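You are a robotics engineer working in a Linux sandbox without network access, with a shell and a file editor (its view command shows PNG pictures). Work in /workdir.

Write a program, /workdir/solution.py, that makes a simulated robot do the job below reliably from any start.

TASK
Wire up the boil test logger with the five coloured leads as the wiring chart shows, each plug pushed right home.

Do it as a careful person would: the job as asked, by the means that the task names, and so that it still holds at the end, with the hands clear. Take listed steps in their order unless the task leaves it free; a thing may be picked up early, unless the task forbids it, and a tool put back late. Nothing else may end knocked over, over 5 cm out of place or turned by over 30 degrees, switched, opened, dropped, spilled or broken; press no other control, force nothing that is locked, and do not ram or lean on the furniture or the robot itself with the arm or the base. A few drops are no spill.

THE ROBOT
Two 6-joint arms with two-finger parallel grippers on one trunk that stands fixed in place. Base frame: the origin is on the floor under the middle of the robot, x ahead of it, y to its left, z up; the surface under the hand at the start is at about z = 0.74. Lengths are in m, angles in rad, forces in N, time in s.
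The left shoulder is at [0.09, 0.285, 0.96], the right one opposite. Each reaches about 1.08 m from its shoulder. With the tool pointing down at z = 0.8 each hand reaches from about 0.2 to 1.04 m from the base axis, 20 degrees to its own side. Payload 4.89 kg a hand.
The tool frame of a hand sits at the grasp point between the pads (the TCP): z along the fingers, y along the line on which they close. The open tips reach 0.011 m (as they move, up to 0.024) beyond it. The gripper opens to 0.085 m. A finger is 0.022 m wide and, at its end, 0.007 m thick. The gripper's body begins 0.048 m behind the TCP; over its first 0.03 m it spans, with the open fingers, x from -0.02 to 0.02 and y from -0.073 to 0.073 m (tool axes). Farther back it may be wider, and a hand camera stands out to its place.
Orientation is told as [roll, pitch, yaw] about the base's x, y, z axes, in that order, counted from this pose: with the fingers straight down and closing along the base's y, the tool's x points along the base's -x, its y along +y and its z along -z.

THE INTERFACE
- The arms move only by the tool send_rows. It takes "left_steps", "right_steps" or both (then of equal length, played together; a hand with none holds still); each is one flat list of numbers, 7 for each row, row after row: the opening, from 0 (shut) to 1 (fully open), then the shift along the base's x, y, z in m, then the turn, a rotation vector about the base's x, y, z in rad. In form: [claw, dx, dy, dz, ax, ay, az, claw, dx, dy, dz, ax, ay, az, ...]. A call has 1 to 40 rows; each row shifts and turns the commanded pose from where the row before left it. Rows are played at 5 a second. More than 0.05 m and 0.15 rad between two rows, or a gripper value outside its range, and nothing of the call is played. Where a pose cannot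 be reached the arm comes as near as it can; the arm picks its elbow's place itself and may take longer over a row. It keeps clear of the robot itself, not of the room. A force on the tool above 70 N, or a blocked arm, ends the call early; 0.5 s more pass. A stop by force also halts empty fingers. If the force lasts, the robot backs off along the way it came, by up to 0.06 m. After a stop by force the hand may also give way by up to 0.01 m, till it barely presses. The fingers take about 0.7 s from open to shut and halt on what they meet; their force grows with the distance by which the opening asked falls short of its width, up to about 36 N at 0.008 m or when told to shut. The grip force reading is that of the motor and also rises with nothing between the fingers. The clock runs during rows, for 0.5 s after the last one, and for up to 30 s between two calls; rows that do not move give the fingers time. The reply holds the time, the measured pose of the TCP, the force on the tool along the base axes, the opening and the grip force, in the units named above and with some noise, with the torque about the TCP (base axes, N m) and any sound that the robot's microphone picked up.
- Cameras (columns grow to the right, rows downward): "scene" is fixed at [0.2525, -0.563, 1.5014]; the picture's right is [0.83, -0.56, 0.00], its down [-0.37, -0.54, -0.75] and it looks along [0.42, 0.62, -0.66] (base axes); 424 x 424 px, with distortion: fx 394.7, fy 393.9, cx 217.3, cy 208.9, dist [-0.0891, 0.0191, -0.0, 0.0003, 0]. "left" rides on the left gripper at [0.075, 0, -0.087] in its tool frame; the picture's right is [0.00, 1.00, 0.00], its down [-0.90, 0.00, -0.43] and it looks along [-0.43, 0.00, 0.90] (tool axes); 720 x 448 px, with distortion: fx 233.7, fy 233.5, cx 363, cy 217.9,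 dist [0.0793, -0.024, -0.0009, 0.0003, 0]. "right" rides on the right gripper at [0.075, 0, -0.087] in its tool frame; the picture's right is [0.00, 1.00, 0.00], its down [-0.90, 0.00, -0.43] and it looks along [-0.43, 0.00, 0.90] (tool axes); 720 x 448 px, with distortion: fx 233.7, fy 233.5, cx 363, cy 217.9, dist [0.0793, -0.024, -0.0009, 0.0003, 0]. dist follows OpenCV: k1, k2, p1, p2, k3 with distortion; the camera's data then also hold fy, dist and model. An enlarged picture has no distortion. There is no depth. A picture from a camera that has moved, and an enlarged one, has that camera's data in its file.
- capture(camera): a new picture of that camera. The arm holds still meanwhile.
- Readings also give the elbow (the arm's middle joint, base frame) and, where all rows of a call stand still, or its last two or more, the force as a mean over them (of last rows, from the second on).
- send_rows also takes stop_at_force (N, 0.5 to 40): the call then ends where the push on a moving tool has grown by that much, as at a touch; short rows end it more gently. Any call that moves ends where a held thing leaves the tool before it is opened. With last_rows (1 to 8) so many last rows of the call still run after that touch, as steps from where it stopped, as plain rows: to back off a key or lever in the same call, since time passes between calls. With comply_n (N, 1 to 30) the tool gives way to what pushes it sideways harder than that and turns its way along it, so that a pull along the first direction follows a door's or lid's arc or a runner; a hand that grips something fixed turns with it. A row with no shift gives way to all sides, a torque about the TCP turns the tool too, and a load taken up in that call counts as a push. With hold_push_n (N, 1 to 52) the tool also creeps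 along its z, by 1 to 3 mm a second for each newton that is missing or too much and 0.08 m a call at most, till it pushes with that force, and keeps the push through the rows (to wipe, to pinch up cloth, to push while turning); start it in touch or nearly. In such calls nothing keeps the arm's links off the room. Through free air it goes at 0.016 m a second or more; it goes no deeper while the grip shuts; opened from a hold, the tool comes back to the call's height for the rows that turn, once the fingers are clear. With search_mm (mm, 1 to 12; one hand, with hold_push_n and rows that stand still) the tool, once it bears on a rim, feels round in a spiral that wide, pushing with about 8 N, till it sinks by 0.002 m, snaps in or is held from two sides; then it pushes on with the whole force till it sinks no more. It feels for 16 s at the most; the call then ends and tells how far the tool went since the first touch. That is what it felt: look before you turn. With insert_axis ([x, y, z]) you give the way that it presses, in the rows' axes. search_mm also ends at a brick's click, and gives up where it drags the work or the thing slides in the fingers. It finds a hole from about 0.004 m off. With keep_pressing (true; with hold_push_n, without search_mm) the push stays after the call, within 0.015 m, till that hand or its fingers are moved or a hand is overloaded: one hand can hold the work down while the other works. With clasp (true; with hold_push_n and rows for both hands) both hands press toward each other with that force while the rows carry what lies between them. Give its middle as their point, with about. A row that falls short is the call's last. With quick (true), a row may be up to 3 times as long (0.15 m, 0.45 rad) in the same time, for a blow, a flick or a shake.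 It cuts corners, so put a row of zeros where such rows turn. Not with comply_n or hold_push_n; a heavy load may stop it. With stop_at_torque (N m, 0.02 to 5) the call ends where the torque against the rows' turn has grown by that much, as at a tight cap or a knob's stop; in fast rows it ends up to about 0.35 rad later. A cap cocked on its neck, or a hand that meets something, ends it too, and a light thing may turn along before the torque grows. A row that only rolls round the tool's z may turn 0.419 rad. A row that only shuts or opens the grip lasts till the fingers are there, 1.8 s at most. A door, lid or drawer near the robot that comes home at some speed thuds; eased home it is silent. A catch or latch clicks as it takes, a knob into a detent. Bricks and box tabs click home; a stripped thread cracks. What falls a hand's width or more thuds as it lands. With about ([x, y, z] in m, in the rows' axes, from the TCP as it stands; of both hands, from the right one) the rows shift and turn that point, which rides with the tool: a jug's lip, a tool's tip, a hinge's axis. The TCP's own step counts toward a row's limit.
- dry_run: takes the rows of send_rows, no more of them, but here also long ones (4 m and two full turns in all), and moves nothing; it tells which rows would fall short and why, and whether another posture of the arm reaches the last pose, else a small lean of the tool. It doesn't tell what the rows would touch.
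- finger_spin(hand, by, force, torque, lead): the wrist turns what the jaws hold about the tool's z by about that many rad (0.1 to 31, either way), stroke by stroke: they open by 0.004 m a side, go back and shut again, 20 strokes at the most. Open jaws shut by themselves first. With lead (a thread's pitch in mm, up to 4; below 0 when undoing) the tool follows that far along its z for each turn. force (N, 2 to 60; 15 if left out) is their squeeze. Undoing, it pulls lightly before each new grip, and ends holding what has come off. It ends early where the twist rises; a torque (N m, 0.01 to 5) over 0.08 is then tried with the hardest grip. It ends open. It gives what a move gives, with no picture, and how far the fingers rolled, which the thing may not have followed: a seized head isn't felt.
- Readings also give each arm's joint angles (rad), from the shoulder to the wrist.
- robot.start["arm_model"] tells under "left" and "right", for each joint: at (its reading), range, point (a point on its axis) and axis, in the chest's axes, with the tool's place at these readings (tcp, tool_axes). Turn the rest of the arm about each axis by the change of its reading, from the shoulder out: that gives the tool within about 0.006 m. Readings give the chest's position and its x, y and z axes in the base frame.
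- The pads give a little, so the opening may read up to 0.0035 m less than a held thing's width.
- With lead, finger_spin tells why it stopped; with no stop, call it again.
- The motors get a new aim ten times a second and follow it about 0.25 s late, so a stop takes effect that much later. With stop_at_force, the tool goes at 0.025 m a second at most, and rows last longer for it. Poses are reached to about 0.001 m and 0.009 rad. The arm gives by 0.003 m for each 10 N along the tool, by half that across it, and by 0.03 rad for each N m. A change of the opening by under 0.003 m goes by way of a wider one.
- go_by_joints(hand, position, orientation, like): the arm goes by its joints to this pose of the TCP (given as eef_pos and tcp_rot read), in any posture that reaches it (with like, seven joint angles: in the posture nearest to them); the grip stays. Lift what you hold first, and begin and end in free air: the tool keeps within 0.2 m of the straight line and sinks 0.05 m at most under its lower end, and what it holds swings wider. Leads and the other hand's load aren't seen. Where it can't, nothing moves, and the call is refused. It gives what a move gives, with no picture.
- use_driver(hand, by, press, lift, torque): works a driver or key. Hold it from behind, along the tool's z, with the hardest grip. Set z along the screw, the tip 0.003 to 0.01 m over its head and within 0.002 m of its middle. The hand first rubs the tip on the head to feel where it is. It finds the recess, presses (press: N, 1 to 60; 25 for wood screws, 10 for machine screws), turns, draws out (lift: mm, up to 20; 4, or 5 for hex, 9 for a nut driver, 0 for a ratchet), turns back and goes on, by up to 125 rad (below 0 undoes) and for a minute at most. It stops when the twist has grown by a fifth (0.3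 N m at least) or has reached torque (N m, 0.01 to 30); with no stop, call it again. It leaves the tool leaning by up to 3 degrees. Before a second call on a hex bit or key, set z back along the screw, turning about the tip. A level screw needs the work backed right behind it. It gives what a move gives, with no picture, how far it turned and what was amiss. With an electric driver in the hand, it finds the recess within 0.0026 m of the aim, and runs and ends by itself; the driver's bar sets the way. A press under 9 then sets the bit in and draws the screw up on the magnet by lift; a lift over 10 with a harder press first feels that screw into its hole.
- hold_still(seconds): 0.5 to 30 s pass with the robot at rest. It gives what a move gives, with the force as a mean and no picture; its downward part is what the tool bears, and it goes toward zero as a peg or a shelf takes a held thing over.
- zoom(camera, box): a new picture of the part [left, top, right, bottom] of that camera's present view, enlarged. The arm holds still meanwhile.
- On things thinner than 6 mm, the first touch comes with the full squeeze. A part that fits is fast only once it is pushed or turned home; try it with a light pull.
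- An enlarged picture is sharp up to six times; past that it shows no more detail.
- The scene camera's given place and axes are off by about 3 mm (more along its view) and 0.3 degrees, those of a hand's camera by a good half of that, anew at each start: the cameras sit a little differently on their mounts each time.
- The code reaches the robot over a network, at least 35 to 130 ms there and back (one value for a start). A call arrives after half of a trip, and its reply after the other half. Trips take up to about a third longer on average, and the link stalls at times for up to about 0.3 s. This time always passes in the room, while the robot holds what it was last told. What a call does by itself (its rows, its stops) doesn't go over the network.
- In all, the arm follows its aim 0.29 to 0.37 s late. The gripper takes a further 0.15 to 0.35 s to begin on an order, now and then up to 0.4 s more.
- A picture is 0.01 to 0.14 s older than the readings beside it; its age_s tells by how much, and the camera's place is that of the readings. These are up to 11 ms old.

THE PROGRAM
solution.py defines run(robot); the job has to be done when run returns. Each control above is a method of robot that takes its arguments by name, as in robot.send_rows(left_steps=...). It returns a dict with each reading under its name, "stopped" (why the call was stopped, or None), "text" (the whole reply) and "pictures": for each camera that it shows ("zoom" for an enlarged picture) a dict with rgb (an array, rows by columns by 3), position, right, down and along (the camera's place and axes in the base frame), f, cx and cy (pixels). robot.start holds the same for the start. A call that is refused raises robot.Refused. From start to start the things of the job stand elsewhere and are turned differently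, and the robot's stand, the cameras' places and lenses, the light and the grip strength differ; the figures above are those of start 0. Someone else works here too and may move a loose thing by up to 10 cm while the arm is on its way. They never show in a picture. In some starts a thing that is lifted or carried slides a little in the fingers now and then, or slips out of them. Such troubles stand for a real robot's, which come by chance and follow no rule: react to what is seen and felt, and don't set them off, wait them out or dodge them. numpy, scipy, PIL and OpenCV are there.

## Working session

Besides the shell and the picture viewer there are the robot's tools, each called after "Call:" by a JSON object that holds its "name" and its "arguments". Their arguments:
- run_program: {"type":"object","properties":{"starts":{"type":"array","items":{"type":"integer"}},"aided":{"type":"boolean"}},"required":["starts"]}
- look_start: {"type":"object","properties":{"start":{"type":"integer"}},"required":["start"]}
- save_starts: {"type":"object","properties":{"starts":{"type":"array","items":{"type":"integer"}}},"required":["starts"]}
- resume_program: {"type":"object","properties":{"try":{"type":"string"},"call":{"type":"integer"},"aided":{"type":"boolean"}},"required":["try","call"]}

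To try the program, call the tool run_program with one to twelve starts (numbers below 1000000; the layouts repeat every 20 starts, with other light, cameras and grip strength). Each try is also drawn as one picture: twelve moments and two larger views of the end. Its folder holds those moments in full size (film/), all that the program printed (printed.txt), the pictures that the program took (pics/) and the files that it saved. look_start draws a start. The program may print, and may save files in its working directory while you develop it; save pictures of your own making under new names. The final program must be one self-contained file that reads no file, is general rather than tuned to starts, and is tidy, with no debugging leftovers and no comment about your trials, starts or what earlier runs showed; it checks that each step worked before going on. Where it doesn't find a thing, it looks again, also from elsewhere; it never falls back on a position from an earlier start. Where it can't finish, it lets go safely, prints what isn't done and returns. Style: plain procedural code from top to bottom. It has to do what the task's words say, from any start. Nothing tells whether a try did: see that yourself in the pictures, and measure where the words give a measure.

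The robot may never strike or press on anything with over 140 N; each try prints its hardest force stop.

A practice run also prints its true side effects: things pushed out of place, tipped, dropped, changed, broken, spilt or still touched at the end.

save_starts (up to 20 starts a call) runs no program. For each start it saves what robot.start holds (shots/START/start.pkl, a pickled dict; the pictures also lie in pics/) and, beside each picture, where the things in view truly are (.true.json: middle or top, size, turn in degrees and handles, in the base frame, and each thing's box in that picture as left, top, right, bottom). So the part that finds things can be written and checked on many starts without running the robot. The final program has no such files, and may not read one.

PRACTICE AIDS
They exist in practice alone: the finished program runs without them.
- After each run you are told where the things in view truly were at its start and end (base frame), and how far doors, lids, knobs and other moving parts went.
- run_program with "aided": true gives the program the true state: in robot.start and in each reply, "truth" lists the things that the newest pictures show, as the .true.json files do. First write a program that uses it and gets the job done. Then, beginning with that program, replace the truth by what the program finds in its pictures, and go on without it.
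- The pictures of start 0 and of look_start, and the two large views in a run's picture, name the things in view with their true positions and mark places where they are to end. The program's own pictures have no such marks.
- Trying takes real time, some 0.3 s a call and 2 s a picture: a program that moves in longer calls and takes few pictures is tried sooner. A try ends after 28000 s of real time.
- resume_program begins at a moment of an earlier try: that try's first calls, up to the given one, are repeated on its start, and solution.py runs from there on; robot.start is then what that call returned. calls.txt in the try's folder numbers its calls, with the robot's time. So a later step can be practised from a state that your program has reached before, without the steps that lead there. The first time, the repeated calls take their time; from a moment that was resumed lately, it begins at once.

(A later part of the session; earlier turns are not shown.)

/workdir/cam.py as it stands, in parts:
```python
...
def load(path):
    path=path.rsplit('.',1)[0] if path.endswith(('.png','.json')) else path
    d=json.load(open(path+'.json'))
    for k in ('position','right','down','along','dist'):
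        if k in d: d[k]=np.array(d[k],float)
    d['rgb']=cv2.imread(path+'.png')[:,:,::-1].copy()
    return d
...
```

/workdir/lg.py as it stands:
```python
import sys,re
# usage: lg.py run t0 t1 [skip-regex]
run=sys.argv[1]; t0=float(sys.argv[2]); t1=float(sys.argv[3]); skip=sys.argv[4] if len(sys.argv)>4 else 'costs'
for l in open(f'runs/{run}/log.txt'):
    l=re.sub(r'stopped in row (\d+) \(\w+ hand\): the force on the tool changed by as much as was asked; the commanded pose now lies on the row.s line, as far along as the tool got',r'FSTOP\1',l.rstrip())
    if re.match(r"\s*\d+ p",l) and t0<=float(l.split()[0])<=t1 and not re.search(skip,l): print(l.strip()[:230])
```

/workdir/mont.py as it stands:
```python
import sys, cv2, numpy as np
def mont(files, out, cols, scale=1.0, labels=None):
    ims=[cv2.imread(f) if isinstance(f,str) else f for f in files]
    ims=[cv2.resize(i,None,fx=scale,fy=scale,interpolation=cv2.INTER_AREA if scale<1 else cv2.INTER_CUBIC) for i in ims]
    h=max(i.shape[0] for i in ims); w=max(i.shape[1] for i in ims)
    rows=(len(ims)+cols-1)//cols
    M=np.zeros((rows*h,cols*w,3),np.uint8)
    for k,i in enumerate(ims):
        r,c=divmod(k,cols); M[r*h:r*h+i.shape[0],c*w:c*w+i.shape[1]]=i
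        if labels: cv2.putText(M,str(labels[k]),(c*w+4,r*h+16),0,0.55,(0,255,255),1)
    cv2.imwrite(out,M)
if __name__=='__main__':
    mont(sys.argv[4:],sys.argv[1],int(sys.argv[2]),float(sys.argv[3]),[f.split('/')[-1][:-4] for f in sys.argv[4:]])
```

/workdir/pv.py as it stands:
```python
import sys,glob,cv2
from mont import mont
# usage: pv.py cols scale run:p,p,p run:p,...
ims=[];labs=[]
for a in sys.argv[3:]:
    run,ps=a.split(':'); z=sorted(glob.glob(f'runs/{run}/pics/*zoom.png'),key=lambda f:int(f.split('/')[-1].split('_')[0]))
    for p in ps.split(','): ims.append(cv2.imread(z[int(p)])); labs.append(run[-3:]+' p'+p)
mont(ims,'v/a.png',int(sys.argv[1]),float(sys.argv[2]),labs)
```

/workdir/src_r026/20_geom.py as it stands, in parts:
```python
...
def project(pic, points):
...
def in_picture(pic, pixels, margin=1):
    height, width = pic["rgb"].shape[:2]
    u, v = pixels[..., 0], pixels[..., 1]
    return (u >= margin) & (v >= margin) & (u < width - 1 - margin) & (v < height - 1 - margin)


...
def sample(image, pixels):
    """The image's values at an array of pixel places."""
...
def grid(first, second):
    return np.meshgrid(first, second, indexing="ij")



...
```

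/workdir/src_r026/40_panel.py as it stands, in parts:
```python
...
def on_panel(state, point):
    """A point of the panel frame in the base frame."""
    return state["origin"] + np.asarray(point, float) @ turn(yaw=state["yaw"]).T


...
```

Call:
{"name": "run_program", "arguments": {"starts": [220,221,222,224,225,226,229,230,231,233,235,237]}}

```text
start 220: the program ran to its end; ended at 706 s after 383 calls; force stops 0; side effects: none; picture: runs/026_start220/film.png
truly, at the start (base frame, m): green lead middle [0.463, 0.368, 0.743]; green plug middle [0.586, 0.357, 0.746], turned -109.0 degrees; green plug middle [0.566, 0.301, 0.746], turned -109.0 degrees; blue lead middle [0.532, 0.269, 0.743]; blue plug middle [0.657, 0.249, 0.746], turned -120.0 degrees; blue plug middle [0.627, 0.197, 0.746], turned -120.0 degrees; yellow lead middle [0.567, 0.018, 0.744]; yellow plug middle [0.66, 0.1, 0.746], turned -64.0 degrees; yellow plug middle [0.686, 0.046, 0.746], turned -63.0 degrees; grey lead middle [0.489, -0.065, 0.743]; grey plug middle [0.604, -0.03, 0.745], turned -88.0 degrees; grey plug middle [0.608, -0.085, 0.745], turned -86.0 degrees; red lead middle [0.537, -0.165, 0.743]; red plug middle [0.654, -0.137, 0.746], turned -91.0 degrees; red plug middle [0.653, -0.197, 0.746], turned -91.0 degrees
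truly, at the end (base frame, m): green lead middle [0.626, 0.248, 0.762]; green plug middle [0.728, 0.295, 0.78], turned -90.0 degrees; green plug middle [0.728, 0.135, 0.78], turned -90.0 degrees; blue lead middle [0.624, 0.287, 0.76]; blue plug middle [0.728, 0.405, 0.78], turned -90.0 degrees; blue plug middle [0.728, 0.19, 0.78], turned -90.0 degrees; yellow lead middle [0.646, 0.19, 0.77]; yellow plug middle [0.728, 0.35, 0.78], turned -90.0 degrees; yellow plug middle [0.728, 0.08, 0.78], turned -90.0 degrees; grey lead middle [0.634, -0.021, 0.761]; grey plug middle [0.726, 0.025, 0.78], turned -90.0 degrees; grey plug middle [0.726, -0.145, 0.78], turned -90.0 degrees; red lead middle [0.626, -0.148, 0.761]; red plug middle [0.727, -0.03, 0.78], turned -90.0 degrees; red plug middle [0.727, -0.265, 0.78], turned -90.0 degrees
{}

start 221: the program ran to its end; ended at 717 s after 382 calls; force stops 0; side effects: none; picture: runs/026_start221/film.png
truly, at the start (base frame, m): green lead middle [0.639, 0.431, 0.743]; green plug middle [0.763, 0.441, 0.746], turned -100.0 degrees; green plug middle [0.752, 0.381, 0.746], turned -100.0 degrees; blue lead middle [0.55, 0.105, 0.743]; blue plug middle [0.665, 0.148, 0.746], turned -83.0 degrees; blue plug middle [0.672, 0.089, 0.746], turned -83.0 degrees; yellow lead middle [0.635, 0.052, 0.747]; yellow plug middle [0.749, 0.089, 0.746], turned -84.0 degrees; yellow plug middle [0.756, 0.029, 0.746], turned -84.0 degrees; grey lead middle [0.619, -0.035, 0.742]; grey plug middle [0.738, -0.011, 0.745], turned -93.0 degrees; grey plug middle [0.735, -0.071, 0.745], turned -93.0 degrees; red lead middle [0.599, -0.205, 0.743]; red plug middle [0.717, -0.178, 0.746], turned -91.0 degrees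; red plug middle [0.716, -0.238, 0.746], turned -91.0 degrees
truly, at the end (base frame, m): green lead middle [0.716, 0.219, 0.758]; green plug middle [0.828, 0.295, 0.78], turned -90.0 degrees; green plug middle [0.828, 0.135, 0.78], turned -90.0 degrees; blue lead middle [0.723, 0.302, 0.76]; blue plug middle [0.828, 0.405, 0.78], turned -90.0 degrees; blue plug middle [0.828, 0.19, 0.78], turned -90.0 degrees; yellow lead middle [0.731, 0.218, 0.767]; yellow plug middle [0.828, 0.35, 0.78], turned -90.0 degrees; yellow plug middle [0.828, 0.08, 0.78], turned -90.0 degrees; grey lead middle [0.717, -0.063, 0.759]; grey plug middle [0.827, 0.025, 0.78], turned -90.0 degrees; grey plug middle [0.826, -0.145, 0.78], turned -90.0 degrees; red lead middle [0.726, -0.147, 0.76]; red plug middle [0.827, -0.03, 0.78], turned -90.0 degrees; red plug middle [0.827, -0.265, 0.78], turned -90.0 degrees
{}

start 222: the program ran to its end; ended at 1027 s after 552 calls; force stops 0; side effects: none; picture: runs/026_start222/film.png
truly, at the start (base frame, m): green lead middle [0.618, 0.374, 0.743]; green plug middle [0.736, 0.336, 0.746], turned -122.0 degrees; green plug middle [0.704, 0.285, 0.746], turned -122.0 degrees; blue lead middle [0.625, 0.097, 0.743]; blue plug middle [0.706, 0.19, 0.746], turned -55.0 degrees; blue plug middle [0.74, 0.141, 0.746], turned -55.0 degrees; yellow lead middle [0.619, -0.026, 0.744]; yellow plug middle [0.73, 0.024, 0.746], turned -79.0 degrees; yellow plug middle [0.741, -0.035, 0.746], turned -79.0 degrees; grey lead middle [0.562, -0.111, 0.744]; grey plug middle [0.661, -0.037, 0.745], turned -64.0 degrees; grey plug middle [0.68, -0.095, 0.745], turned -64.0 degrees; red lead middle [0.503, -0.193, 0.743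]; red plug middle [0.612, -0.204, 0.746], turned -118.0 degrees; red plug middle [0.613, -0.263, 0.746], turned -109.0 degrees
truly, at the end (base frame, m): green lead middle [0.665, 0.166, 0.758]; green plug middle [0.778, 0.245, 0.78], turned -90.0 degrees; green plug middle [0.778, 0.085, 0.78], turned -90.0 degrees; blue lead middle [0.672, 0.244, 0.759]; blue plug middle [0.778, 0.355, 0.78], turned -90.0 degrees; blue plug middle [0.778, 0.14, 0.78], turned -90.0 degrees; yellow lead middle [0.681, 0.161, 0.765]; yellow plug middle [0.778, 0.3, 0.78], turned -90.0 degrees; yellow plug middle [0.778, 0.03, 0.78], turned -90.0 degrees; grey lead middle [0.67, -0.129, 0.761]; grey plug middle [0.775, -0.028, 0.78], turned -80.0 degrees; grey plug middle [0.776, -0.195, 0.781], turned -90.0 degrees; red lead middle [0.699, -0.214, 0.766]; red plug middle [0.777, -0.08, 0.78], turned -90.0 degrees; red plug middle [0.777, -0.315, 0.78], turned -90.0 degrees
Not done: no plug is right home in SCALE.
{'DC': 'ddh'}

start 224: the program ran to its end; ended at 718 s after 383 calls; force stops 0; side effects: none; picture: runs/026_start224/film.png
truly, at the start (base frame, m): green lead middle [0.621, 0.367, 0.743]; green plug middle [0.736, 0.414, 0.746], turned -82.0 degrees; green plug middle [0.744, 0.354, 0.746], turned -82.0 degrees; blue lead middle [0.601, 0.167, 0.744]; blue plug middle [0.685, 0.256, 0.746], turned -59.0 degrees; blue plug middle [0.719, 0.206, 0.746], turned -59.0 degrees; yellow lead middle [0.59, 0.129, 0.743]; yellow plug middle [0.713, 0.137, 0.747], turned -96.0 degrees; yellow plug middle [0.702, 0.079, 0.746], turned -99.0 degrees; grey lead middle [0.59, -0.134, 0.742]; grey plug middle [0.685, -0.059, 0.745], turned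 -66.0 degrees; grey plug middle [0.709, -0.114, 0.745], turned -66.0 degrees; red lead middle [0.606, -0.269, 0.743]; red plug middle [0.717, -0.221, 0.746], turned -81.0 degrees; red plug middle [0.727, -0.28, 0.746], turned -81.0 degrees
truly, at the end (base frame, m): green lead middle [0.672, 0.183, 0.76]; green plug middle [0.778, 0.245, 0.78], turned -90.0 degrees; green plug middle [0.778, 0.085, 0.78], turned -90.0 degrees; blue lead middle [0.679, 0.232, 0.758]; blue plug middle [0.778, 0.355, 0.78], turned -90.0 degrees; blue plug middle [0.778, 0.14, 0.78], turned -90.0 degrees; yellow lead middle [0.683, 0.164, 0.76]; yellow plug middle [0.778, 0.3, 0.78], turned -90.0 degrees; yellow plug middle [0.778, 0.03, 0.78], turned -90.0 degrees; grey lead middle [0.667, -0.108, 0.759]; grey plug middle [0.776, -0.025, 0.78], turned -90.0 degrees; grey plug middle [0.777, -0.195, 0.78], turned -90.0 degrees; red lead middle [0.676, -0.198, 0.761]; red plug middle [0.777, -0.08, 0.78], turned -90.0 degrees; red plug middle [0.777, -0.315, 0.78], turned -90.0 degrees
{}

start 225: the program ran to its end; ended at 725 s after 393 calls; force stops 0; side effects: none; picture: runs/026_start225/film.png
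truly, at the start (base frame, m): green lead middle [0.577, 0.338, 0.743]; green plug middle [0.7, 0.344, 0.746], turned -101.0 degrees; green plug middle [0.688, 0.285, 0.746], turned -101.0 degrees; blue lead middle [0.552, 0.142, 0.744]; blue plug middle [0.657, 0.217, 0.746], turned -68.0 degrees; blue plug middle [0.669, 0.158, 0.746], turned -68.0 degrees; yellow lead middle [0.562, 0.061, 0.743]; yellow plug middle [0.684, 0.067, 0.746], turned -100.0 degrees; yellow plug middle [0.674, 0.007, 0.746], turned -103.0 degrees; grey lead middle [0.563, -0.095, 0.742]; grey plug middle [0.683, -0.083, 0.745], turned -99.0 degrees; grey plug middle [0.674, -0.143, 0.745], turned -99.0 degrees; red lead middle [0.548, -0.229, 0.743]; red plug middle [0.669, -0.225, 0.746], turned -102.0 degrees; red plug middle [0.656, -0.284, 0.746], turned -102.0 degrees
truly, at the end (base frame, m): green lead middle [0.665, 0.166, 0.759]; green plug middle [0.778, 0.245, 0.78], turned -90.0 degrees; green plug middle [0.778, 0.085, 0.78], turned -90.0 degrees; blue lead middle [0.672, 0.247, 0.759]; blue plug middle [0.778, 0.355, 0.78], turned -90.0 degrees; blue plug middle [0.778, 0.14, 0.78], turned -91.0 degrees; yellow lead middle [0.682, 0.165, 0.764]; yellow plug middle [0.778, 0.3, 0.78], turned -90.0 degrees; yellow plug middle [0.778, 0.03, 0.78], turned -90.0 degrees; grey lead middle [0.667, -0.109, 0.759]; grey plug middle [0.776, -0.025, 0.78], turned -90.0 degrees; grey plug middle [0.777, -0.195, 0.78], turned -90.0 degrees; red lead middle [0.676, -0.198, 0.761]; red plug middle [0.777, -0.08, 0.78], turned -90.0 degrees; red plug middle [0.777, -0.315, 0.78], turned -90.0 degrees
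{}

start 226: the program ran to its end; ended at 835 s after 456 calls; force stops 0; side effects: none; picture: runs/026_start226/film.png
truly, at the start (base frame, m): green lead middle [0.608, 0.369, 0.743]; green plug middle [0.731, 0.353, 0.746], turned -112.0 degrees; green plug middle [0.708, 0.297, 0.746], turned -112.0 degrees; blue lead middle [0.642, 0.15, 0.743]; blue plug middle [0.746, 0.217, 0.746], turned -71.0 degrees; blue plug middle [0.765, 0.16, 0.746], turned -71.0 degrees; yellow lead middle [0.677, -0.023, 0.743]; yellow plug middle [0.797, 0.006, 0.746], turned -91.0 degrees; yellow plug middle [0.797, -0.054, 0.746], turned -90.0 degrees; grey lead middle [0.56, -0.012, 0.743]; grey plug middle [0.674, -0.032, 0.745], turned -114.0 degrees; grey plug middle [0.662, -0.086, 0.745], turned -113.0 degrees; red lead middle [0.655, -0.256, 0.743]; red plug middle [0.767, -0.208, 0.746], turned -81.0 degrees; red plug middle [0.776, -0.267, 0.746], turned -81.0 degrees
truly, at the end (base frame, m): green lead middle [0.716, 0.167, 0.758]; green plug middle [0.828, 0.245, 0.78], turned -90.0 degrees; green plug middle [0.828, 0.085, 0.78], turned -90.0 degrees; blue lead middle [0.722, 0.245, 0.76]; blue plug middle [0.828, 0.355, 0.78], turned -90.0 degrees; blue plug middle [0.828, 0.14, 0.78], turned -90.0 degrees; yellow lead middle [0.732, 0.162, 0.764]; yellow plug middle [0.828, 0.3, 0.78], turned -90.0 degrees; yellow plug middle [0.828, 0.03, 0.78], turned -90.0 degrees; grey lead middle [0.717, -0.114, 0.76]; grey plug middle [0.827, -0.025, 0.78], turned -90.0 degrees; grey plug middle [0.826, -0.195, 0.78], turned -90.0 degrees; red lead middle [0.726, -0.198, 0.76]; red plug middle [0.827, -0.08, 0.78], turned -90.0 degrees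; red plug middle [0.827, -0.315, 0.78], turned -90.0 degrees
{'SCALE': 'mmdh'}

start 229: the program ran to its end; ended at 916 s after 504 calls; force stops 0; side effects: none; picture: runs/026_start229/film.png
truly, at the start (base frame, m): green lead middle [0.564, 0.418, 0.743]; green plug middle [0.684, 0.39, 0.746], turned -117.0 degrees; green plug middle [0.657, 0.337, 0.746], turned -117.0 degrees; blue lead middle [0.455, 0.129, 0.744]; blue plug middle [0.566, 0.185, 0.746], turned -76.0 degrees; blue plug middle [0.578, 0.127, 0.746], turned -79.0 degrees; yellow lead middle [0.562, 0.075, 0.743]; yellow plug middle [0.685, 0.09, 0.746], turned -97.0 degrees; yellow plug middle [0.678, 0.03, 0.746], turned -97.0 degrees; grey lead middle [0.535, -0.161, 0.743]; grey plug middle [0.629, -0.083, 0.745], turned -68.0 degrees; grey plug middle [0.654, -0.138, 0.745], turned -66.0 degrees; red lead middle [0.462, -0.193, 0.744]; red plug middle [0.579, -0.149, 0.746], turned -82.0 degrees; red plug middle [0.578, -0.203, 0.747], turned -88.0 degrees
truly, at the end (base frame, m): green lead middle [0.615, 0.166, 0.759]; green plug middle [0.728, 0.245, 0.78], turned -90.0 degrees; green plug middle [0.728, 0.085, 0.78], turned -90.0 degrees; blue lead middle [0.622, 0.246, 0.759]; blue plug middle [0.728, 0.355, 0.78], turned -90.0 degrees; blue plug middle [0.728, 0.14, 0.78], turned -90.0 degrees; yellow lead middle [0.632, 0.164, 0.762]; yellow plug middle [0.728, 0.3, 0.78], turned -90.0 degrees; yellow plug middle [0.728, 0.03, 0.78], turned -90.0 degrees; grey lead middle [0.625, -0.132, 0.761]; grey plug middle [0.726, -0.025, 0.78], turned -90.0 degrees; grey plug middle [0.726, -0.195, 0.78], turned -90.0 degrees; red lead middle [0.627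, -0.188, 0.762]; red plug middle [0.727, -0.08, 0.781], turned -90.0 degrees; red plug middle [0.726, -0.315, 0.78], turned -91.0 degrees
{'FLAME': 'dh', 'DC': 'ddh'}

start 230: the program ran to its end; ended at 751 s after 396 calls; force stops 0; side effects: none; picture: runs/026_start230/film.png
truly, at the start (base frame, m): green lead middle [0.631, 0.253, 0.743]; green plug middle [0.716, 0.342, 0.746], turned -56.0 degrees; green plug middle [0.748, 0.291, 0.746], turned -56.0 degrees; blue lead middle [0.586, 0.147, 0.744]; blue plug middle [0.702, 0.189, 0.746], turned -78.0 degrees; blue plug middle [0.707, 0.139, 0.746], turned -89.0 degrees; yellow lead middle [0.607, 0.067, 0.743]; yellow plug middle [0.73, 0.054, 0.746], turned -110.0 degrees; yellow plug middle [0.71, -0.002, 0.746], turned -110.0 degrees; grey lead middle [0.58, -0.058, 0.742]; grey plug middle [0.701, -0.057, 0.745], turned -104.0 degrees; grey plug middle [0.687, -0.115, 0.745], turned -104.0 degrees; red lead middle [0.62, -0.223, 0.743]; red plug middle [0.734, -0.181, 0.746], turned -84.0 degrees; red plug middle [0.74, -0.241, 0.746], turned -84.0 degrees
truly, at the end (base frame, m): green lead middle [0.716, 0.167, 0.757]; green plug middle [0.828, 0.245, 0.78], turned -90.0 degrees; green plug middle [0.828, 0.085, 0.78], turned -90.0 degrees; blue lead middle [0.722, 0.246, 0.759]; blue plug middle [0.828, 0.355, 0.78], turned -90.0 degrees; blue plug middle [0.828, 0.14, 0.78], turned -90.0 degrees; yellow lead middle [0.746, 0.14, 0.767]; yellow plug middle [0.828, 0.3, 0.78], turned -90.0 degrees; yellow plug middle [0.828, 0.03, 0.78], turned -90.0 degrees; grey lead middle [0.734, -0.071, 0.763]; grey plug middle [0.826, -0.025, 0.78], turned -90.0 degrees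; grey plug middle [0.826, -0.195, 0.78], turned -90.0 degrees; red lead middle [0.726, -0.198, 0.759]; red plug middle [0.827, -0.08, 0.78], turned -90.0 degrees; red plug middle [0.827, -0.315, 0.78], turned -90.0 degrees
{}

start 231: the program ran to its end; ended at 775 s after 428 calls; force stops 0; side effects: none; picture: runs/026_start231/film.png
truly, at the start (base frame, m): green lead middle [0.495, 0.231, 0.743]; green plug middle [0.58, 0.321, 0.746], turned -58.0 degrees; green plug middle [0.612, 0.27, 0.746], turned -58.0 degrees; blue lead middle [0.577, 0.253, 0.747]; blue plug middle [0.7, 0.246, 0.746], turned -112.0 degrees; blue plug middle [0.678, 0.191, 0.746], turned -112.0 degrees; yellow lead middle [0.55, 0.081, 0.743]; yellow plug middle [0.665, 0.124, 0.746], turned -83.0 degrees; yellow plug middle [0.672, 0.065, 0.746], turned -83.0 degrees; grey lead middle [0.611, -0.025, 0.742]; grey plug middle [0.728, -0.056, 0.745], turned -119.0 degrees; grey plug middle [0.699, -0.108, 0.745], turned -119.0 degrees; red lead middle [0.579, -0.25, 0.743]; red plug middle [0.682, -0.186, 0.746], turned -72.0 degrees; red plug middle [0.7, -0.243, 0.746], turned -72.0 degrees; spool of solder middle [0.89, 0.5, 0.754], turned -138.0 degrees
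truly, at the end (base frame, m): green lead middle [0.665, 0.164, 0.76]; green plug middle [0.778, 0.245, 0.78], turned -90.0 degrees; green plug middle [0.778, 0.085, 0.78], turned -90.0 degrees; blue lead middle [0.673, 0.247, 0.76]; blue plug middle [0.778, 0.355, 0.78], turned -90.0 degrees; blue plug middle [0.778, 0.14, 0.78], turned -90.0 degrees; yellow lead middle [0.682, 0.165, 0.762]; yellow plug middle [0.778, 0.3, 0.78], turned -90.0 degrees; yellow plug middle [0.778, 0.03, 0.78], turned -90.0 degrees; grey lead middle [0.667, -0.108, 0.759]; grey plug middle [0.776, -0.025, 0.78], turned -90.0 degrees; grey plug middle [0.776, -0.195, 0.78], turned -90.0 degrees; red lead middle [0.676, -0.198, 0.76]; red plug middle [0.777, -0.08, 0.78], turned -90.0 degrees; red plug middle [0.777, -0.315, 0.78], turned -90.0 degrees
{'T2': 'dh'}

start 233: the program ran to its end; ended at 811 s after 450 calls; force stops 0; side effects: none; picture: runs/026_start233/film.png
truly, at the start (base frame, m): green lead middle [0.575, 0.303, 0.743]; green plug middle [0.676, 0.374, 0.746], turned -69.0 degrees; green plug middle [0.698, 0.317, 0.746], turned -69.0 degrees; blue lead middle [0.54, 0.165, 0.743]; blue plug middle [0.625, 0.255, 0.746], turned -57.0 degrees; blue plug middle [0.657, 0.205, 0.747], turned -57.0 degrees; yellow lead middle [0.608, 0.136, 0.743]; yellow plug middle [0.73, 0.155, 0.746], turned -95.0 degrees; yellow plug middle [0.725, 0.096, 0.746], turned -96.0 degrees; grey lead middle [0.583, 0.019, 0.742]; grey plug middle [0.703, 0.007, 0.745], turned -110.0 degrees; grey plug middle [0.683, -0.05, 0.745], turned -110.0 degrees; red lead middle [0.589, -0.286, 0.743]; red plug middle [0.673, -0.199, 0.746], turned -58.0 degrees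; red plug middle [0.705, -0.25, 0.746], turned -58.0 degrees
truly, at the end (base frame, m): green lead middle [0.665, 0.218, 0.761]; green plug middle [0.778, 0.295, 0.78], turned -90.0 degrees; green plug middle [0.778, 0.135, 0.78], turned -90.0 degrees; blue lead middle [0.675, 0.293, 0.759]; blue plug middle [0.778, 0.19, 0.78], turned -90.0 degrees; yellow lead middle [0.682, 0.215, 0.763]; yellow plug middle [0.778, 0.35, 0.78], turned -90.0 degrees; yellow plug middle [0.778, 0.08, 0.78], turned -90.0 degrees; grey lead middle [0.667, -0.058, 0.759]; grey plug middle [0.776, 0.025, 0.78], turned -90.0 degrees; grey plug middle [0.776, -0.145, 0.78], turned -90.0 degrees; red lead middle [0.676, -0.148, 0.761]; red plug middle [0.777, -0.03, 0.78], turned -90.0 degrees; red plug middle [0.777, -0.265, 0.78], turned -90.0 degrees
{'WATER': 'dh', 'FLAME': 'dh'}

start 235: the program ran to its end; ended at 752 s after 398 calls; force stops 0; side effects: none; picture: runs/026_start235/film.png
truly, at the start (base frame, m): green lead middle [0.591, 0.308, 0.743]; green plug middle [0.666, 0.406, 0.746], turned -51.0 degrees; green plug middle [0.703, 0.359, 0.746], turned -51.0 degrees; blue lead middle [0.534, 0.173, 0.743]; blue plug middle [0.649, 0.23, 0.746], turned -75.0 degrees; blue plug middle [0.651, 0.174, 0.746], turned -76.0 degrees; yellow lead middle [0.6, 0.109, 0.744]; yellow plug middle [0.723, 0.121, 0.746], turned -98.0 degrees; yellow plug middle [0.714, 0.062, 0.746], turned -100.0 degrees; grey lead middle [0.554, -0.052, 0.742]; grey plug middle [0.657, 0.013, 0.745], turned -72.0 degrees; grey plug middle [0.675, -0.044, 0.745], turned -72.0 degrees; red lead middle [0.507, -0.166, 0.743]; red plug middle [0.612, -0.105, 0.746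], turned -74.0 degrees; red plug middle [0.628, -0.163, 0.746], turned -74.0 degrees
truly, at the end (base frame, m): green lead middle [0.665, 0.214, 0.76]; green plug middle [0.778, 0.295, 0.78], turned -90.0 degrees; green plug middle [0.778, 0.135, 0.78], turned -90.0 degrees; blue lead middle [0.706, 0.306, 0.764]; blue plug middle [0.778, 0.19, 0.78], turned -90.0 degrees; yellow lead middle [0.688, 0.211, 0.761]; yellow plug middle [0.778, 0.35, 0.78], turned -90.0 degrees; yellow plug middle [0.778, 0.08, 0.78], turned -90.0 degrees; grey lead middle [0.667, -0.058, 0.76]; grey plug middle [0.777, 0.025, 0.78], turned -90.0 degrees; grey plug middle [0.776, -0.145, 0.78], turned -90.0 degrees; red lead middle [0.676, -0.149, 0.76]; red plug middle [0.777, -0.03, 0.78], turned -90.0 degrees; red plug middle [0.777, -0.265, 0.78], turned -90.0 degrees
{}

start 237: the program ran to its end; ended at 725 s after 396 calls; force stops 0; side effects: none; picture: runs/026_start237/film.png
truly, at the start (base frame, m): green lead middle [0.526, 0.331, 0.743]; green plug middle [0.649, 0.332, 0.746], turned -103.0 degrees; green plug middle [0.635, 0.274, 0.746], turned -103.0 degrees; blue lead middle [0.5, 0.107, 0.743]; blue plug middle [0.608, 0.166, 0.746], turned -76.0 degrees; blue plug middle [0.623, 0.108, 0.746], turned -76.0 degrees; yellow lead middle [0.657, 0.11, 0.744]; yellow plug middle [0.747, 0.174, 0.746], turned -121.0 degrees; yellow plug middle [0.717, 0.123, 0.746], turned -121.0 degrees; grey lead middle [0.558, -0.041, 0.742]; grey plug middle [0.678, -0.056, 0.745], turned -112.0 degrees; grey plug middle [0.656, -0.112, 0.745], turned -112.0 degrees; red lead middle [0.468, -0.08, 0.743]; red plug middle [0.585, -0.11, 0.746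], turned -119.0 degrees; red plug middle [0.557, -0.162, 0.746], turned -119.0 degrees
truly, at the end (base frame, m): green lead middle [0.665, 0.168, 0.76]; green plug middle [0.778, 0.245, 0.78], turned -90.0 degrees; green plug middle [0.778, 0.085, 0.78], turned -90.0 degrees; blue lead middle [0.672, 0.246, 0.76]; blue plug middle [0.778, 0.355, 0.78], turned -90.0 degrees; blue plug middle [0.778, 0.14, 0.78], turned -90.0 degrees; yellow lead middle [0.694, 0.155, 0.763]; yellow plug middle [0.778, 0.3, 0.78], turned -90.0 degrees; yellow plug middle [0.778, 0.03, 0.78], turned -90.0 degrees; grey lead middle [0.667, -0.11, 0.76]; grey plug middle [0.776, -0.025, 0.78], turned -90.0 degrees; grey plug middle [0.777, -0.195, 0.78], turned -90.0 degrees; red lead middle [0.677, -0.2, 0.759]; red plug middle [0.777, -0.08, 0.78], turned -90.0 degrees; red plug middle [0.777, -0.315, 0.78], turned -90.0 degrees
{}
```

```bash
cd /workdir; grep 'gap WATER' runs/026_start233/log.txt runs/026_start235/log.txt | cut -c1-100; python3 lg.py 026_start222 0 9000 'holes|trimmed|enter|in hand|down|hover|carry|width|gripped' | grep -v "costs" | awk '{ if ($1<420 || $1>760) print }' | cut -c1-200 | head -100
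```

```text
runs/026_start233/log.txt:  668 p75 gap WATER 0.2 skew 0.4 0.96
runs/026_start233/log.txt:  782 p88 gap WATER -0.4 skew -0.1 1.0
runs/026_start235/log.txt:  580 p62 gap WATER -0.3 skew 0.5 0.99
runs/026_start235/log.txt:  721 p79 gap WATER -0.7 skew 0.2 1.0
0 p-1 panel at [ 0.788  0.03  -0.001], likeness 0.83
46 p-1 fit [0.7893 0.0316 0.7802] -0.0005 [ 0.5  1.   5.1  1.3  1.8 -0.7] [ 1.1  2.   2.1 -1.   2.7  2.6] [3, 4, 3, 4, 3, 3, 4, 3, 3, 3] 0.32
54 p1 survey left [('blu', -85, 160, 37, 0.95), ('blu', -50, 109, 30, 0.92), ('yel', -61, -8, 7, 0.9), ('yel', -50, -66, 7, 0.87), ('gre', -86, 257, -30, 0.94), ('gre', -55, 309, -30, 0.93)]
69 p3 survey right [('gre', -128, -64, 30, 0.98), ('gre', -109, -123, 30, 0.97), ('red', -178, -234, -30, 0.99), ('red', -176, -293, -23, 0.98)]
74 p4 MOVE OUT [-176.0, -291.2, -33.5] -18 0.59 in
74 p4 grasp 0.25 0.002  None
115 p7 push 20 12.5 of 0.01 [0.4 0.3 0.3] True
115 p8 gap OUT -0.4 skew -0.9 0.8
128 p10 survey right [('gre', -128, -65, 30, 0.98), ('gre', -109, -123, 30, 0.97), ('red', -146, -205, -8, 1.0)]
143 p12 survey left [('blu', -85, 160, 37, 0.95), ('blu', -50, 109, 30, 0.92), ('yel', -61, -8, 7, 0.93), ('yel', -50, -66, 7, 0.87), ('gre', -86, 257, -30, 0.96), ('gre', -55, 309, -30, 0.93)]
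149 p13 MOVE T1 [-51.7, 109.8, -33.4] 36 0.53 in
149 p13 grasp 0.25 0.002  None
190 p16 push 20 16.1 of 0.014 [-0.5  0.3  1.7] True
190 p17 gap T1 0.2 skew 0.5 0.75
205 p19 survey left [('blu', -85, 159, 30, 0.96), ('yel', -61, -8, 7, 0.93), ('yel', -50, -66, 7, 0.89), ('gre', -55, 307, -30, 0.95), ('gre', -86, 257, -30, 0.91)]
211 p20 MOVE T2 [-88.4, 257.1, -33.5] -32 0.67 in
211 p20 grasp 0.25 0.002  None
257 p24 push 20 15.8 of 0.014 [-1.6 -1.  -1.4] True
257 p25 gap T2 -0.1 skew 0.3 0.99
272 p27 survey left [('blu', -85, 160, 30, 0.97), ('yel', -61, -8, 7, 0.91), ('yel', -50, -68, 7, 0.84), ('gre', -54, 304, 30, 0.84)]
278 p28 MOVE AIR [-54.6, 304.1, -33.4] 31 0.83 in
278 p28 grasp 0.25 0.002  None
321 p31 push 20 15.8 of 0.014 [ 0.  -0.6 -1.4] True
321 p32 gap AIR -0.1 skew 0.3 1.0
334 p34 survey left [('blu', -85, 160, 30, 0.97), ('yel', -61, -8, 7, 0.92), ('yel', -50, -66, 7, 0.88)]
339 p35 MOVE WATER [-85.1, 159.5, -33.5] 30 0.55 in
339 p35 grasp 0.25 0.002  None
386 p38 push 20 15.9 of 0.014 [ 0.4  0.5 -1.2] True
386 p39 gap WATER -0.1 skew 0.6 0.88
399 p41 survey left [('yel', -61, -8, 7, 0.91), ('yel', -50, -66, 7, 0.89)]
402 p42 MOVE FLAME [-62.7, -6.8, -33.4] 11 0.9 in
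402 p42 grasp 0.25 0.002  None
772 p79 push 20 11.8 of 0.01 [-21.9  -2.9   3.7] False
772 p80 gap DC -0.7 skew -1.4 0.81
776 p80 CLINGS [-3.9 -0.1  2.5] [-13.5, -111.8, 27.1]
788 p82 survey right [('gre', -131, -144, 67, 0.96)]
792 p83 MOVE DATA [-131.2, -144.5, -34.9] 67 1.0 in
792 p83 grasp 0.15 0.002 crowded [0.0, 0.0, 0.0]
843 p88 push 20 11.8 of 0.009 [-20.5  -2.7   3.2] False
843 p89 gap DATA -1.0 skew 0.1 0.74
847 p89 CLINGS [-1.  -0.2  0.1] [-13.1, -226.7, 29.2]
854 p89 survey right []
861 p90 gap WATER -0.3 skew 0.2 1.0
863 p91 gap FLAME -0.1 skew 0.3 1.0
865 p92 gap AIR -0.1 skew 0.3 1.0
868 p93 gap T1 -0.3 skew 0.2 1.0
870 p94 gap T2 -0.2 skew 0.0 1.0
872 p95 gap T3 -0.3 skew 0.1 1.0
881 p96 gap SCALE 0.7 skew 8.7 0.93
883 p97 gap DC -1.3 skew 0.3 1.0
885 p98 gap DATA -1.5 skew 0.3 1.0
888 p99 gap OUT -1.3 skew 0.1 1.0
888 p99 AMISS ['SCALE']
893 p100 no room to stand over
898 p100 survey left []
898 p100 survey right []
906 p101 gap WATER 0.0 skew 0.2 1.0
908 p102 gap FLAME -0.1 skew 0.3 1.0
910 p103 gap AIR -0.0 skew 0.3 1.0
912 p104 gap T1 -0.1 skew 0.2 1.0
914 p105 gap T2 -0.3 skew -0.0 1.0
916 p106 gap T3 -0.5 skew 0.1 1.0
926 p107 gap SCALE 0.9 skew 9.2 0.91
928 p108 gap DC -1.2 skew 0.3 1.0
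930 p109 gap DATA -1.3 skew 0.2 1.0
932 p110 gap OUT -1.4 skew 0.1 1.0
932 p110 AMISS ['SCALE']
938 p111 no room to stand over
943 p111 survey left []
943 p111 survey right []
951 p112 gap WATER -0.2 skew 0.2 1.0
953 p113 gap FLAME -0.1 skew 0.4 1.0
955 p114 gap AIR -0.3 skew 0.3 1.0
957 p115 gap T1 -0.4 skew 0.2 1.0
959 p116 gap T2 0.1 skew -0.0 1.0
961 p117 gap T3 -0.5 skew 0.1 1.0
971 p118 gap SCALE 0.9 skew 9.3 0.9
973 p119 gap DC -1.2 skew 0.3 1.0
975 p120 gap DATA -1.5 skew 0.3 1.0
978 p121 gap OUT -1.3 skew 0.0 1.0
978 p121 AMISS ['SCALE']
983 p122 no room to stand over
988 p122 survey left []
988 p122 survey right []
996 p123 gap WATER 0.0 skew 0.3 1.0
998 p124 gap FLAME -0.2 skew 0.4 1.0
1000 p125 gap AIR -0.2 skew 0.3 1.0
1002 p126 gap T1 -0.0 skew 0.2 1.0
1004 p127 gap T2 -0.3 skew 0.0 1.0
1006 p128 gap T3 -0.5 skew 0.1 1.0
1016 p129 gap SCALE 0.9 skew 9.3 0.86
1018 p130 gap DC -1.2 skew 0.3 1.0
1020 p131 gap DATA -1.2 skew 0.4 1.0
1023 p132 gap OUT -1.3 skew 0.5 0.97
1023 p132 AMISS ['SCALE']
```

View /workdir/runs/026_start222/film.png

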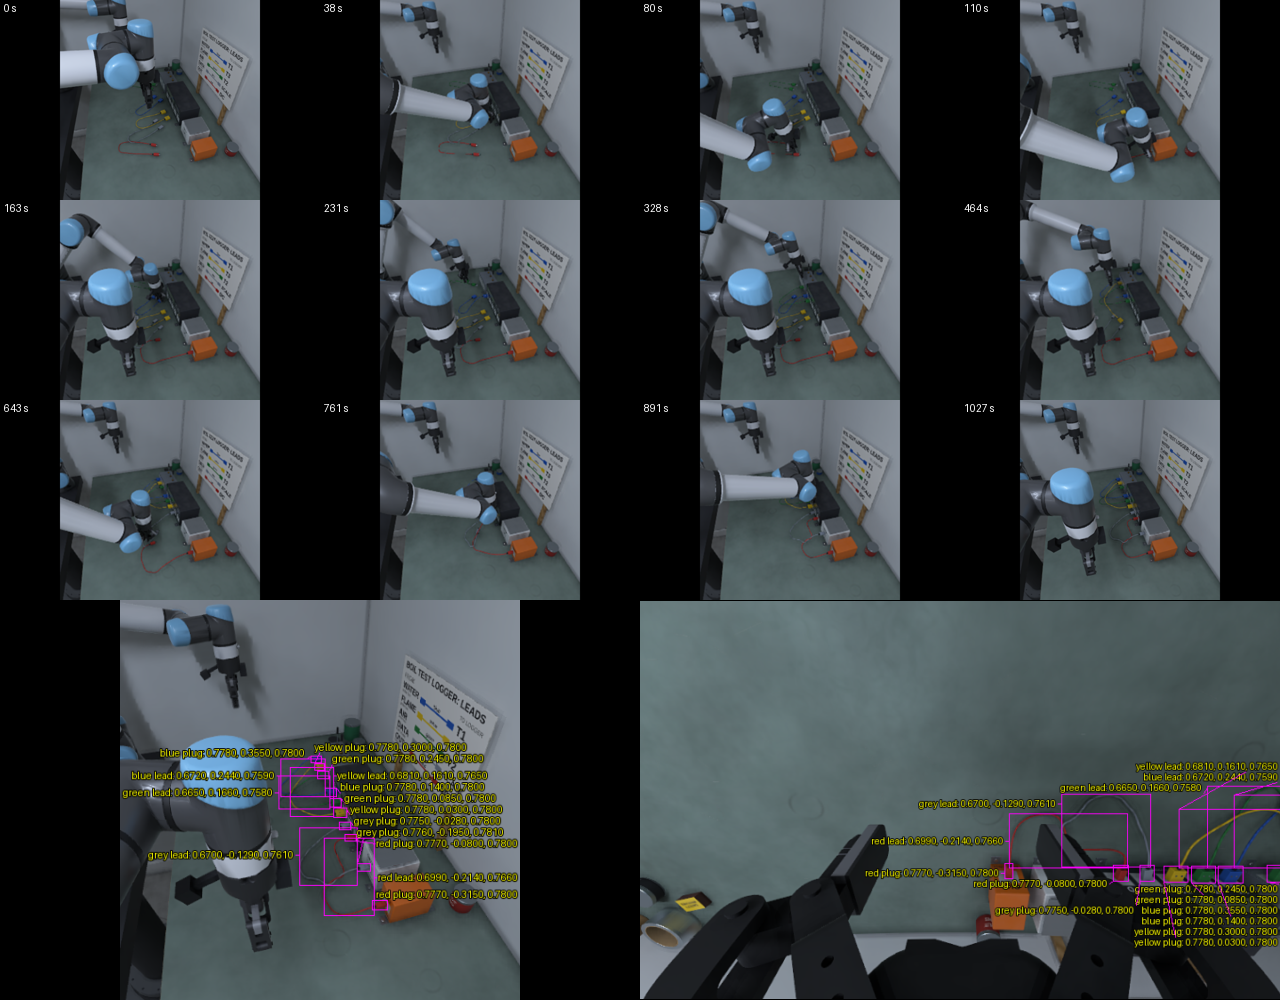

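```bash
cd /workdir && python3 lg.py 026_start222 520 850 'holes|trimmed|enter|in hand|down' | cut -c1-220; python3 pv.py 4 0.55 026_start222:61,62,64,67,70,73,75,79,82,83,89,97
```

```text
528 p55 survey right [('gre', -106, -121, 37, 0.97), ('gre', -130, -25, 45, 0.96), ('red', -146, -201, -8, 1.0)]
528 p55 costs [('DATA', 6.31), ('SCALE', 0.2), ('DC', 5.62)]
532 p56 MOVE SCALE [-131.0, -25.3, -34.9] 48 1.0 in
532 p56 grasp 0.25 0.002  None
538 p57 hover 0 [-0.9, 0.6, 0.0] -0.002 1.0
549 p57 width 0.0171 [ 0.5  0.1 -0.2]
549 p58 gripped [-0.2, 0.8, -0.0] 0.64 free [3.7, 0.4, -3.5] -0.049 0.72
578 p60 push 20 13.1 of 0.009 [-24.5  -4.4   3.9] False
578 p61 gap SCALE 1.5 skew -0.0 0.66
580 p61 push 28 13.1 of 0.009 [-35.   -5.3   5. ] False
580 p62 gap SCALE 1.0 skew -0.9 0.62
584 p62 CLINGS [-0.7 -0.5  0.3] [-15.9, -56.3, 21.5]
594 p62 off [-1.6, 0.3, 1.0] [-0.002  0.033  0.005] [ 0.661 -0.228  0.959]
600 p64 survey right [('gre', -105, -124, 37, 0.96), ('red', -148, -181, 15, 1.01)]
600 p64 costs [('DATA', 6.67), ('DC', 1.94)]
604 p65 MOVE DC [-147.8, -180.8, -33.5] 14 0.59 out from under
608 p66 drag afar 48 0.0 [-0.0, 0.0, 0.0] [-34.6, -42.7, 0.0] -0.0 [0, 0]
623 p67 cable offset 78 -0.3
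630 p67 pinched 0.0026
657 p69 survey right [('gre', -143, -156, 45, 0.95), ('red', -180, -220, 7, 1.0)]
657 p69 costs [('DATA', 6.1), ('DC', 2.03)]
662 p70 MOVE DC [-180.0, -220.4, -33.5] 6 0.66 out from under
665 p71 drag afar 42 0.0 [-0.0, 0.0, 0.0] [-30.1, -46.0, 0.0] -0.0 [0, 0]
680 p72 cable offset 79 -0.5
688 p72 pinched 0.0026
715 p74 survey right [('gre', -154, -155, 67, 0.94), ('red', -169, -228, 30, 1.02)]
715 p74 costs [('DATA', 5.9), ('DC', 1.97)]
720 p75 MOVE DC [-168.7, -228.0, -33.5] 27 0.61 in
720 p75 grasp 0.15 0.002 crowded [3.0, -3.0, 0.0]
726 p76 hover 0 [-0.5, -0.8, 0.1] 0.006 0.95
737 p77 hover 1 [-0.1, -0.1, 0.1] -0.006 0.97
744 p77 width 0.0131 [-0.7 -0.3  0.1]
744 p78 gripped [-0.1, 2.1, 0.0] 0.93 free [-1.0, 0.0, 1.4] 0.055 0.89
772 p79 push 20 11.8 of 0.01 [-21.9  -2.9   3.7] False
772 p80 gap DC -0.7 skew -1.4 0.81
776 p80 CLINGS [-3.9 -0.1  2.5] [-13.5, -111.8, 27.1]
788 p82 survey right [('gre', -131, -144, 67, 0.96)]
788 p82 costs [('DATA', 0.16)]
792 p83 MOVE DATA [-131.2, -144.5, -34.9] 67 1.0 in
792 p83 grasp 0.15 0.002 crowded [0.0, 0.0, 0.0]
798 p84 hover 0 [-1.2, 0.7, 0.0] -0.006 1.0
809 p85 hover 1 [0.2, -0.3, -0.0] 0.004 1.0
814 p85 width 0.0172 [0.1 0.6 1. ]
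814 p86 gripped [0.6, 1.7, -0.0] 0.86 free [0.7, 0.1, -0.7] 0.001 0.87
843 p88 push 20 11.8 of 0.009 [-20.5  -2.7   3.2] False
843 p89 gap DATA -1.0 skew 0.1 0.74
847 p89 CLINGS [-1.  -0.2  0.1] [-13.1, -226.7, 29.2]
```

View /workdir/v/a.png

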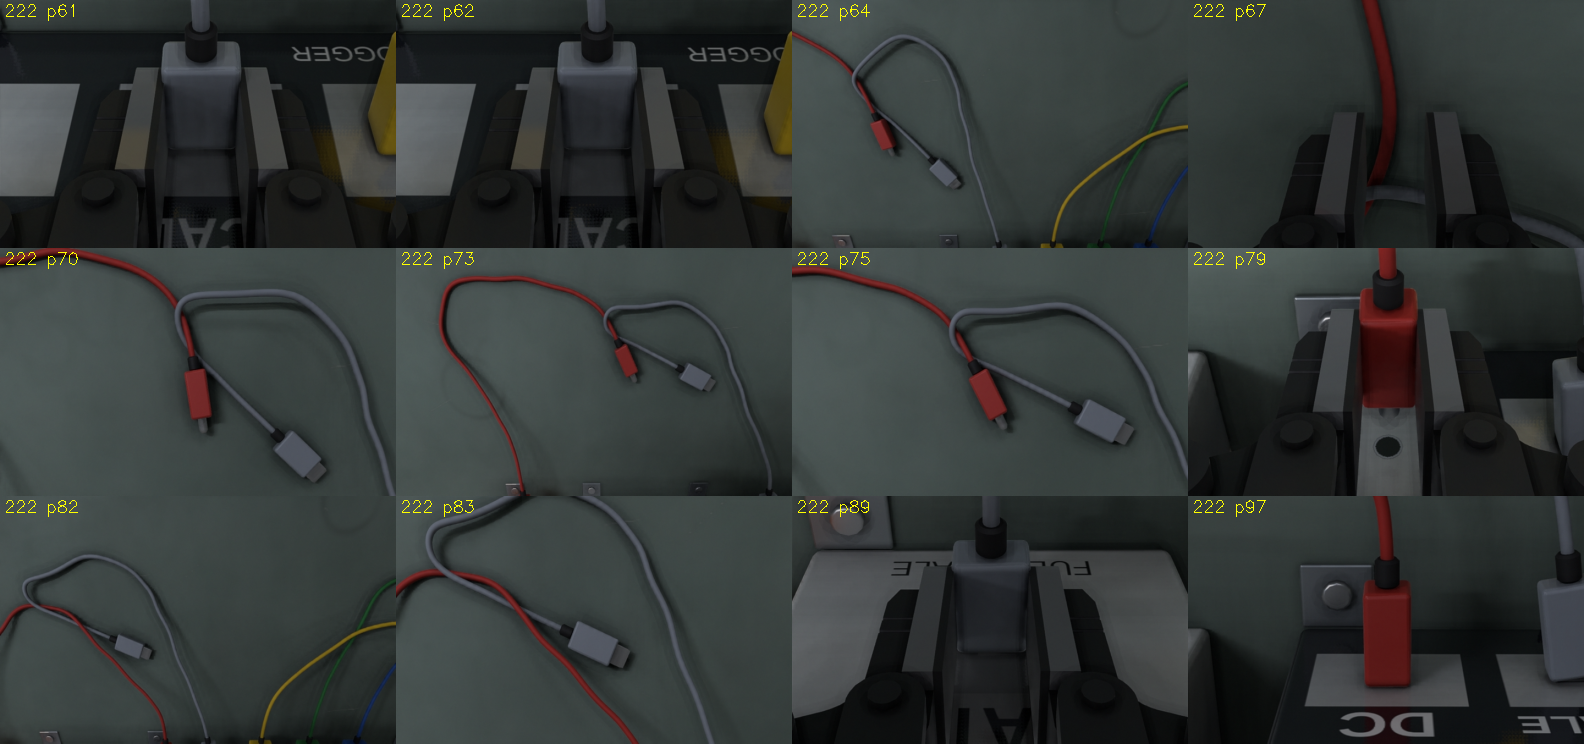

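```bash
cd /workdir && grep -h CLINGS runs/026_*/log.txt | cut -c1-80; echo; grep -h " push " runs/026_*/log.txt | awk '{print $NF}' | sort | uniq -c; python3 - <<'E'
import glob,cv2,numpy as np,pickle,core
run='026_start222'
z=sorted(glob.glob(f'runs/{run}/pics/*zoom.png'),key=lambda f:int(f.split('/')[-1].split('_')[0]))
P=pickle.load(open(f'runs/{run}/pics.pkl','rb'))
tiles=[]
for p in (63,64,68,69,73,74,81,96):
    pic=dict(P[p],rgb=cv2.imread(z[p]))
    st=dict(origin=pic['origin'],yaw=pic['yaw'])
    x,y=core.grid(np.arange(0.01,-0.09,-0.0003),np.arange(-0.01,-0.1,-0.0003))
    pts=core.on_panel(st,np.stack([x,y,0*x+0.003],-1)); px=core.project(pic,pts)
    t=(core.sample(pic['rgb'],px)*core.in_picture(pic,px)[...,None]*1.6).clip(0,255).astype(np.uint8)
    cv2.line(t,(150,0),(150,330),(0,255,255),1); cv2.putText(t,f'p{p}',(5,320),0,0.7,(0,255,255),2); tiles.append(t)
cv2.imwrite('v/a.png',np.vstack([np.hstack(tiles[:4]),np.hstack(tiles[4:])]))
E
```

```text
  509 p53 CLINGS [-3.1  0.1  1.8] [-15.6, -1.3, 26.6]
  584 p62 CLINGS [-0.7 -0.5  0.3] [-15.9, -56.3, 21.5]
  776 p80 CLINGS [-3.9 -0.1  2.5] [-13.5, -111.8, 27.1]
  847 p89 CLINGS [-1.  -0.2  0.1] [-13.1, -226.7, 29.2]
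  323 p34 CLINGS [-8.4 -0.9  3.2] [-16.0, -225.2, 27.3]
  301 p31 CLINGS [ 0.  -0.7  0.2] [-13.5, -226.9, 26.4]

      7 False
    114 True
```

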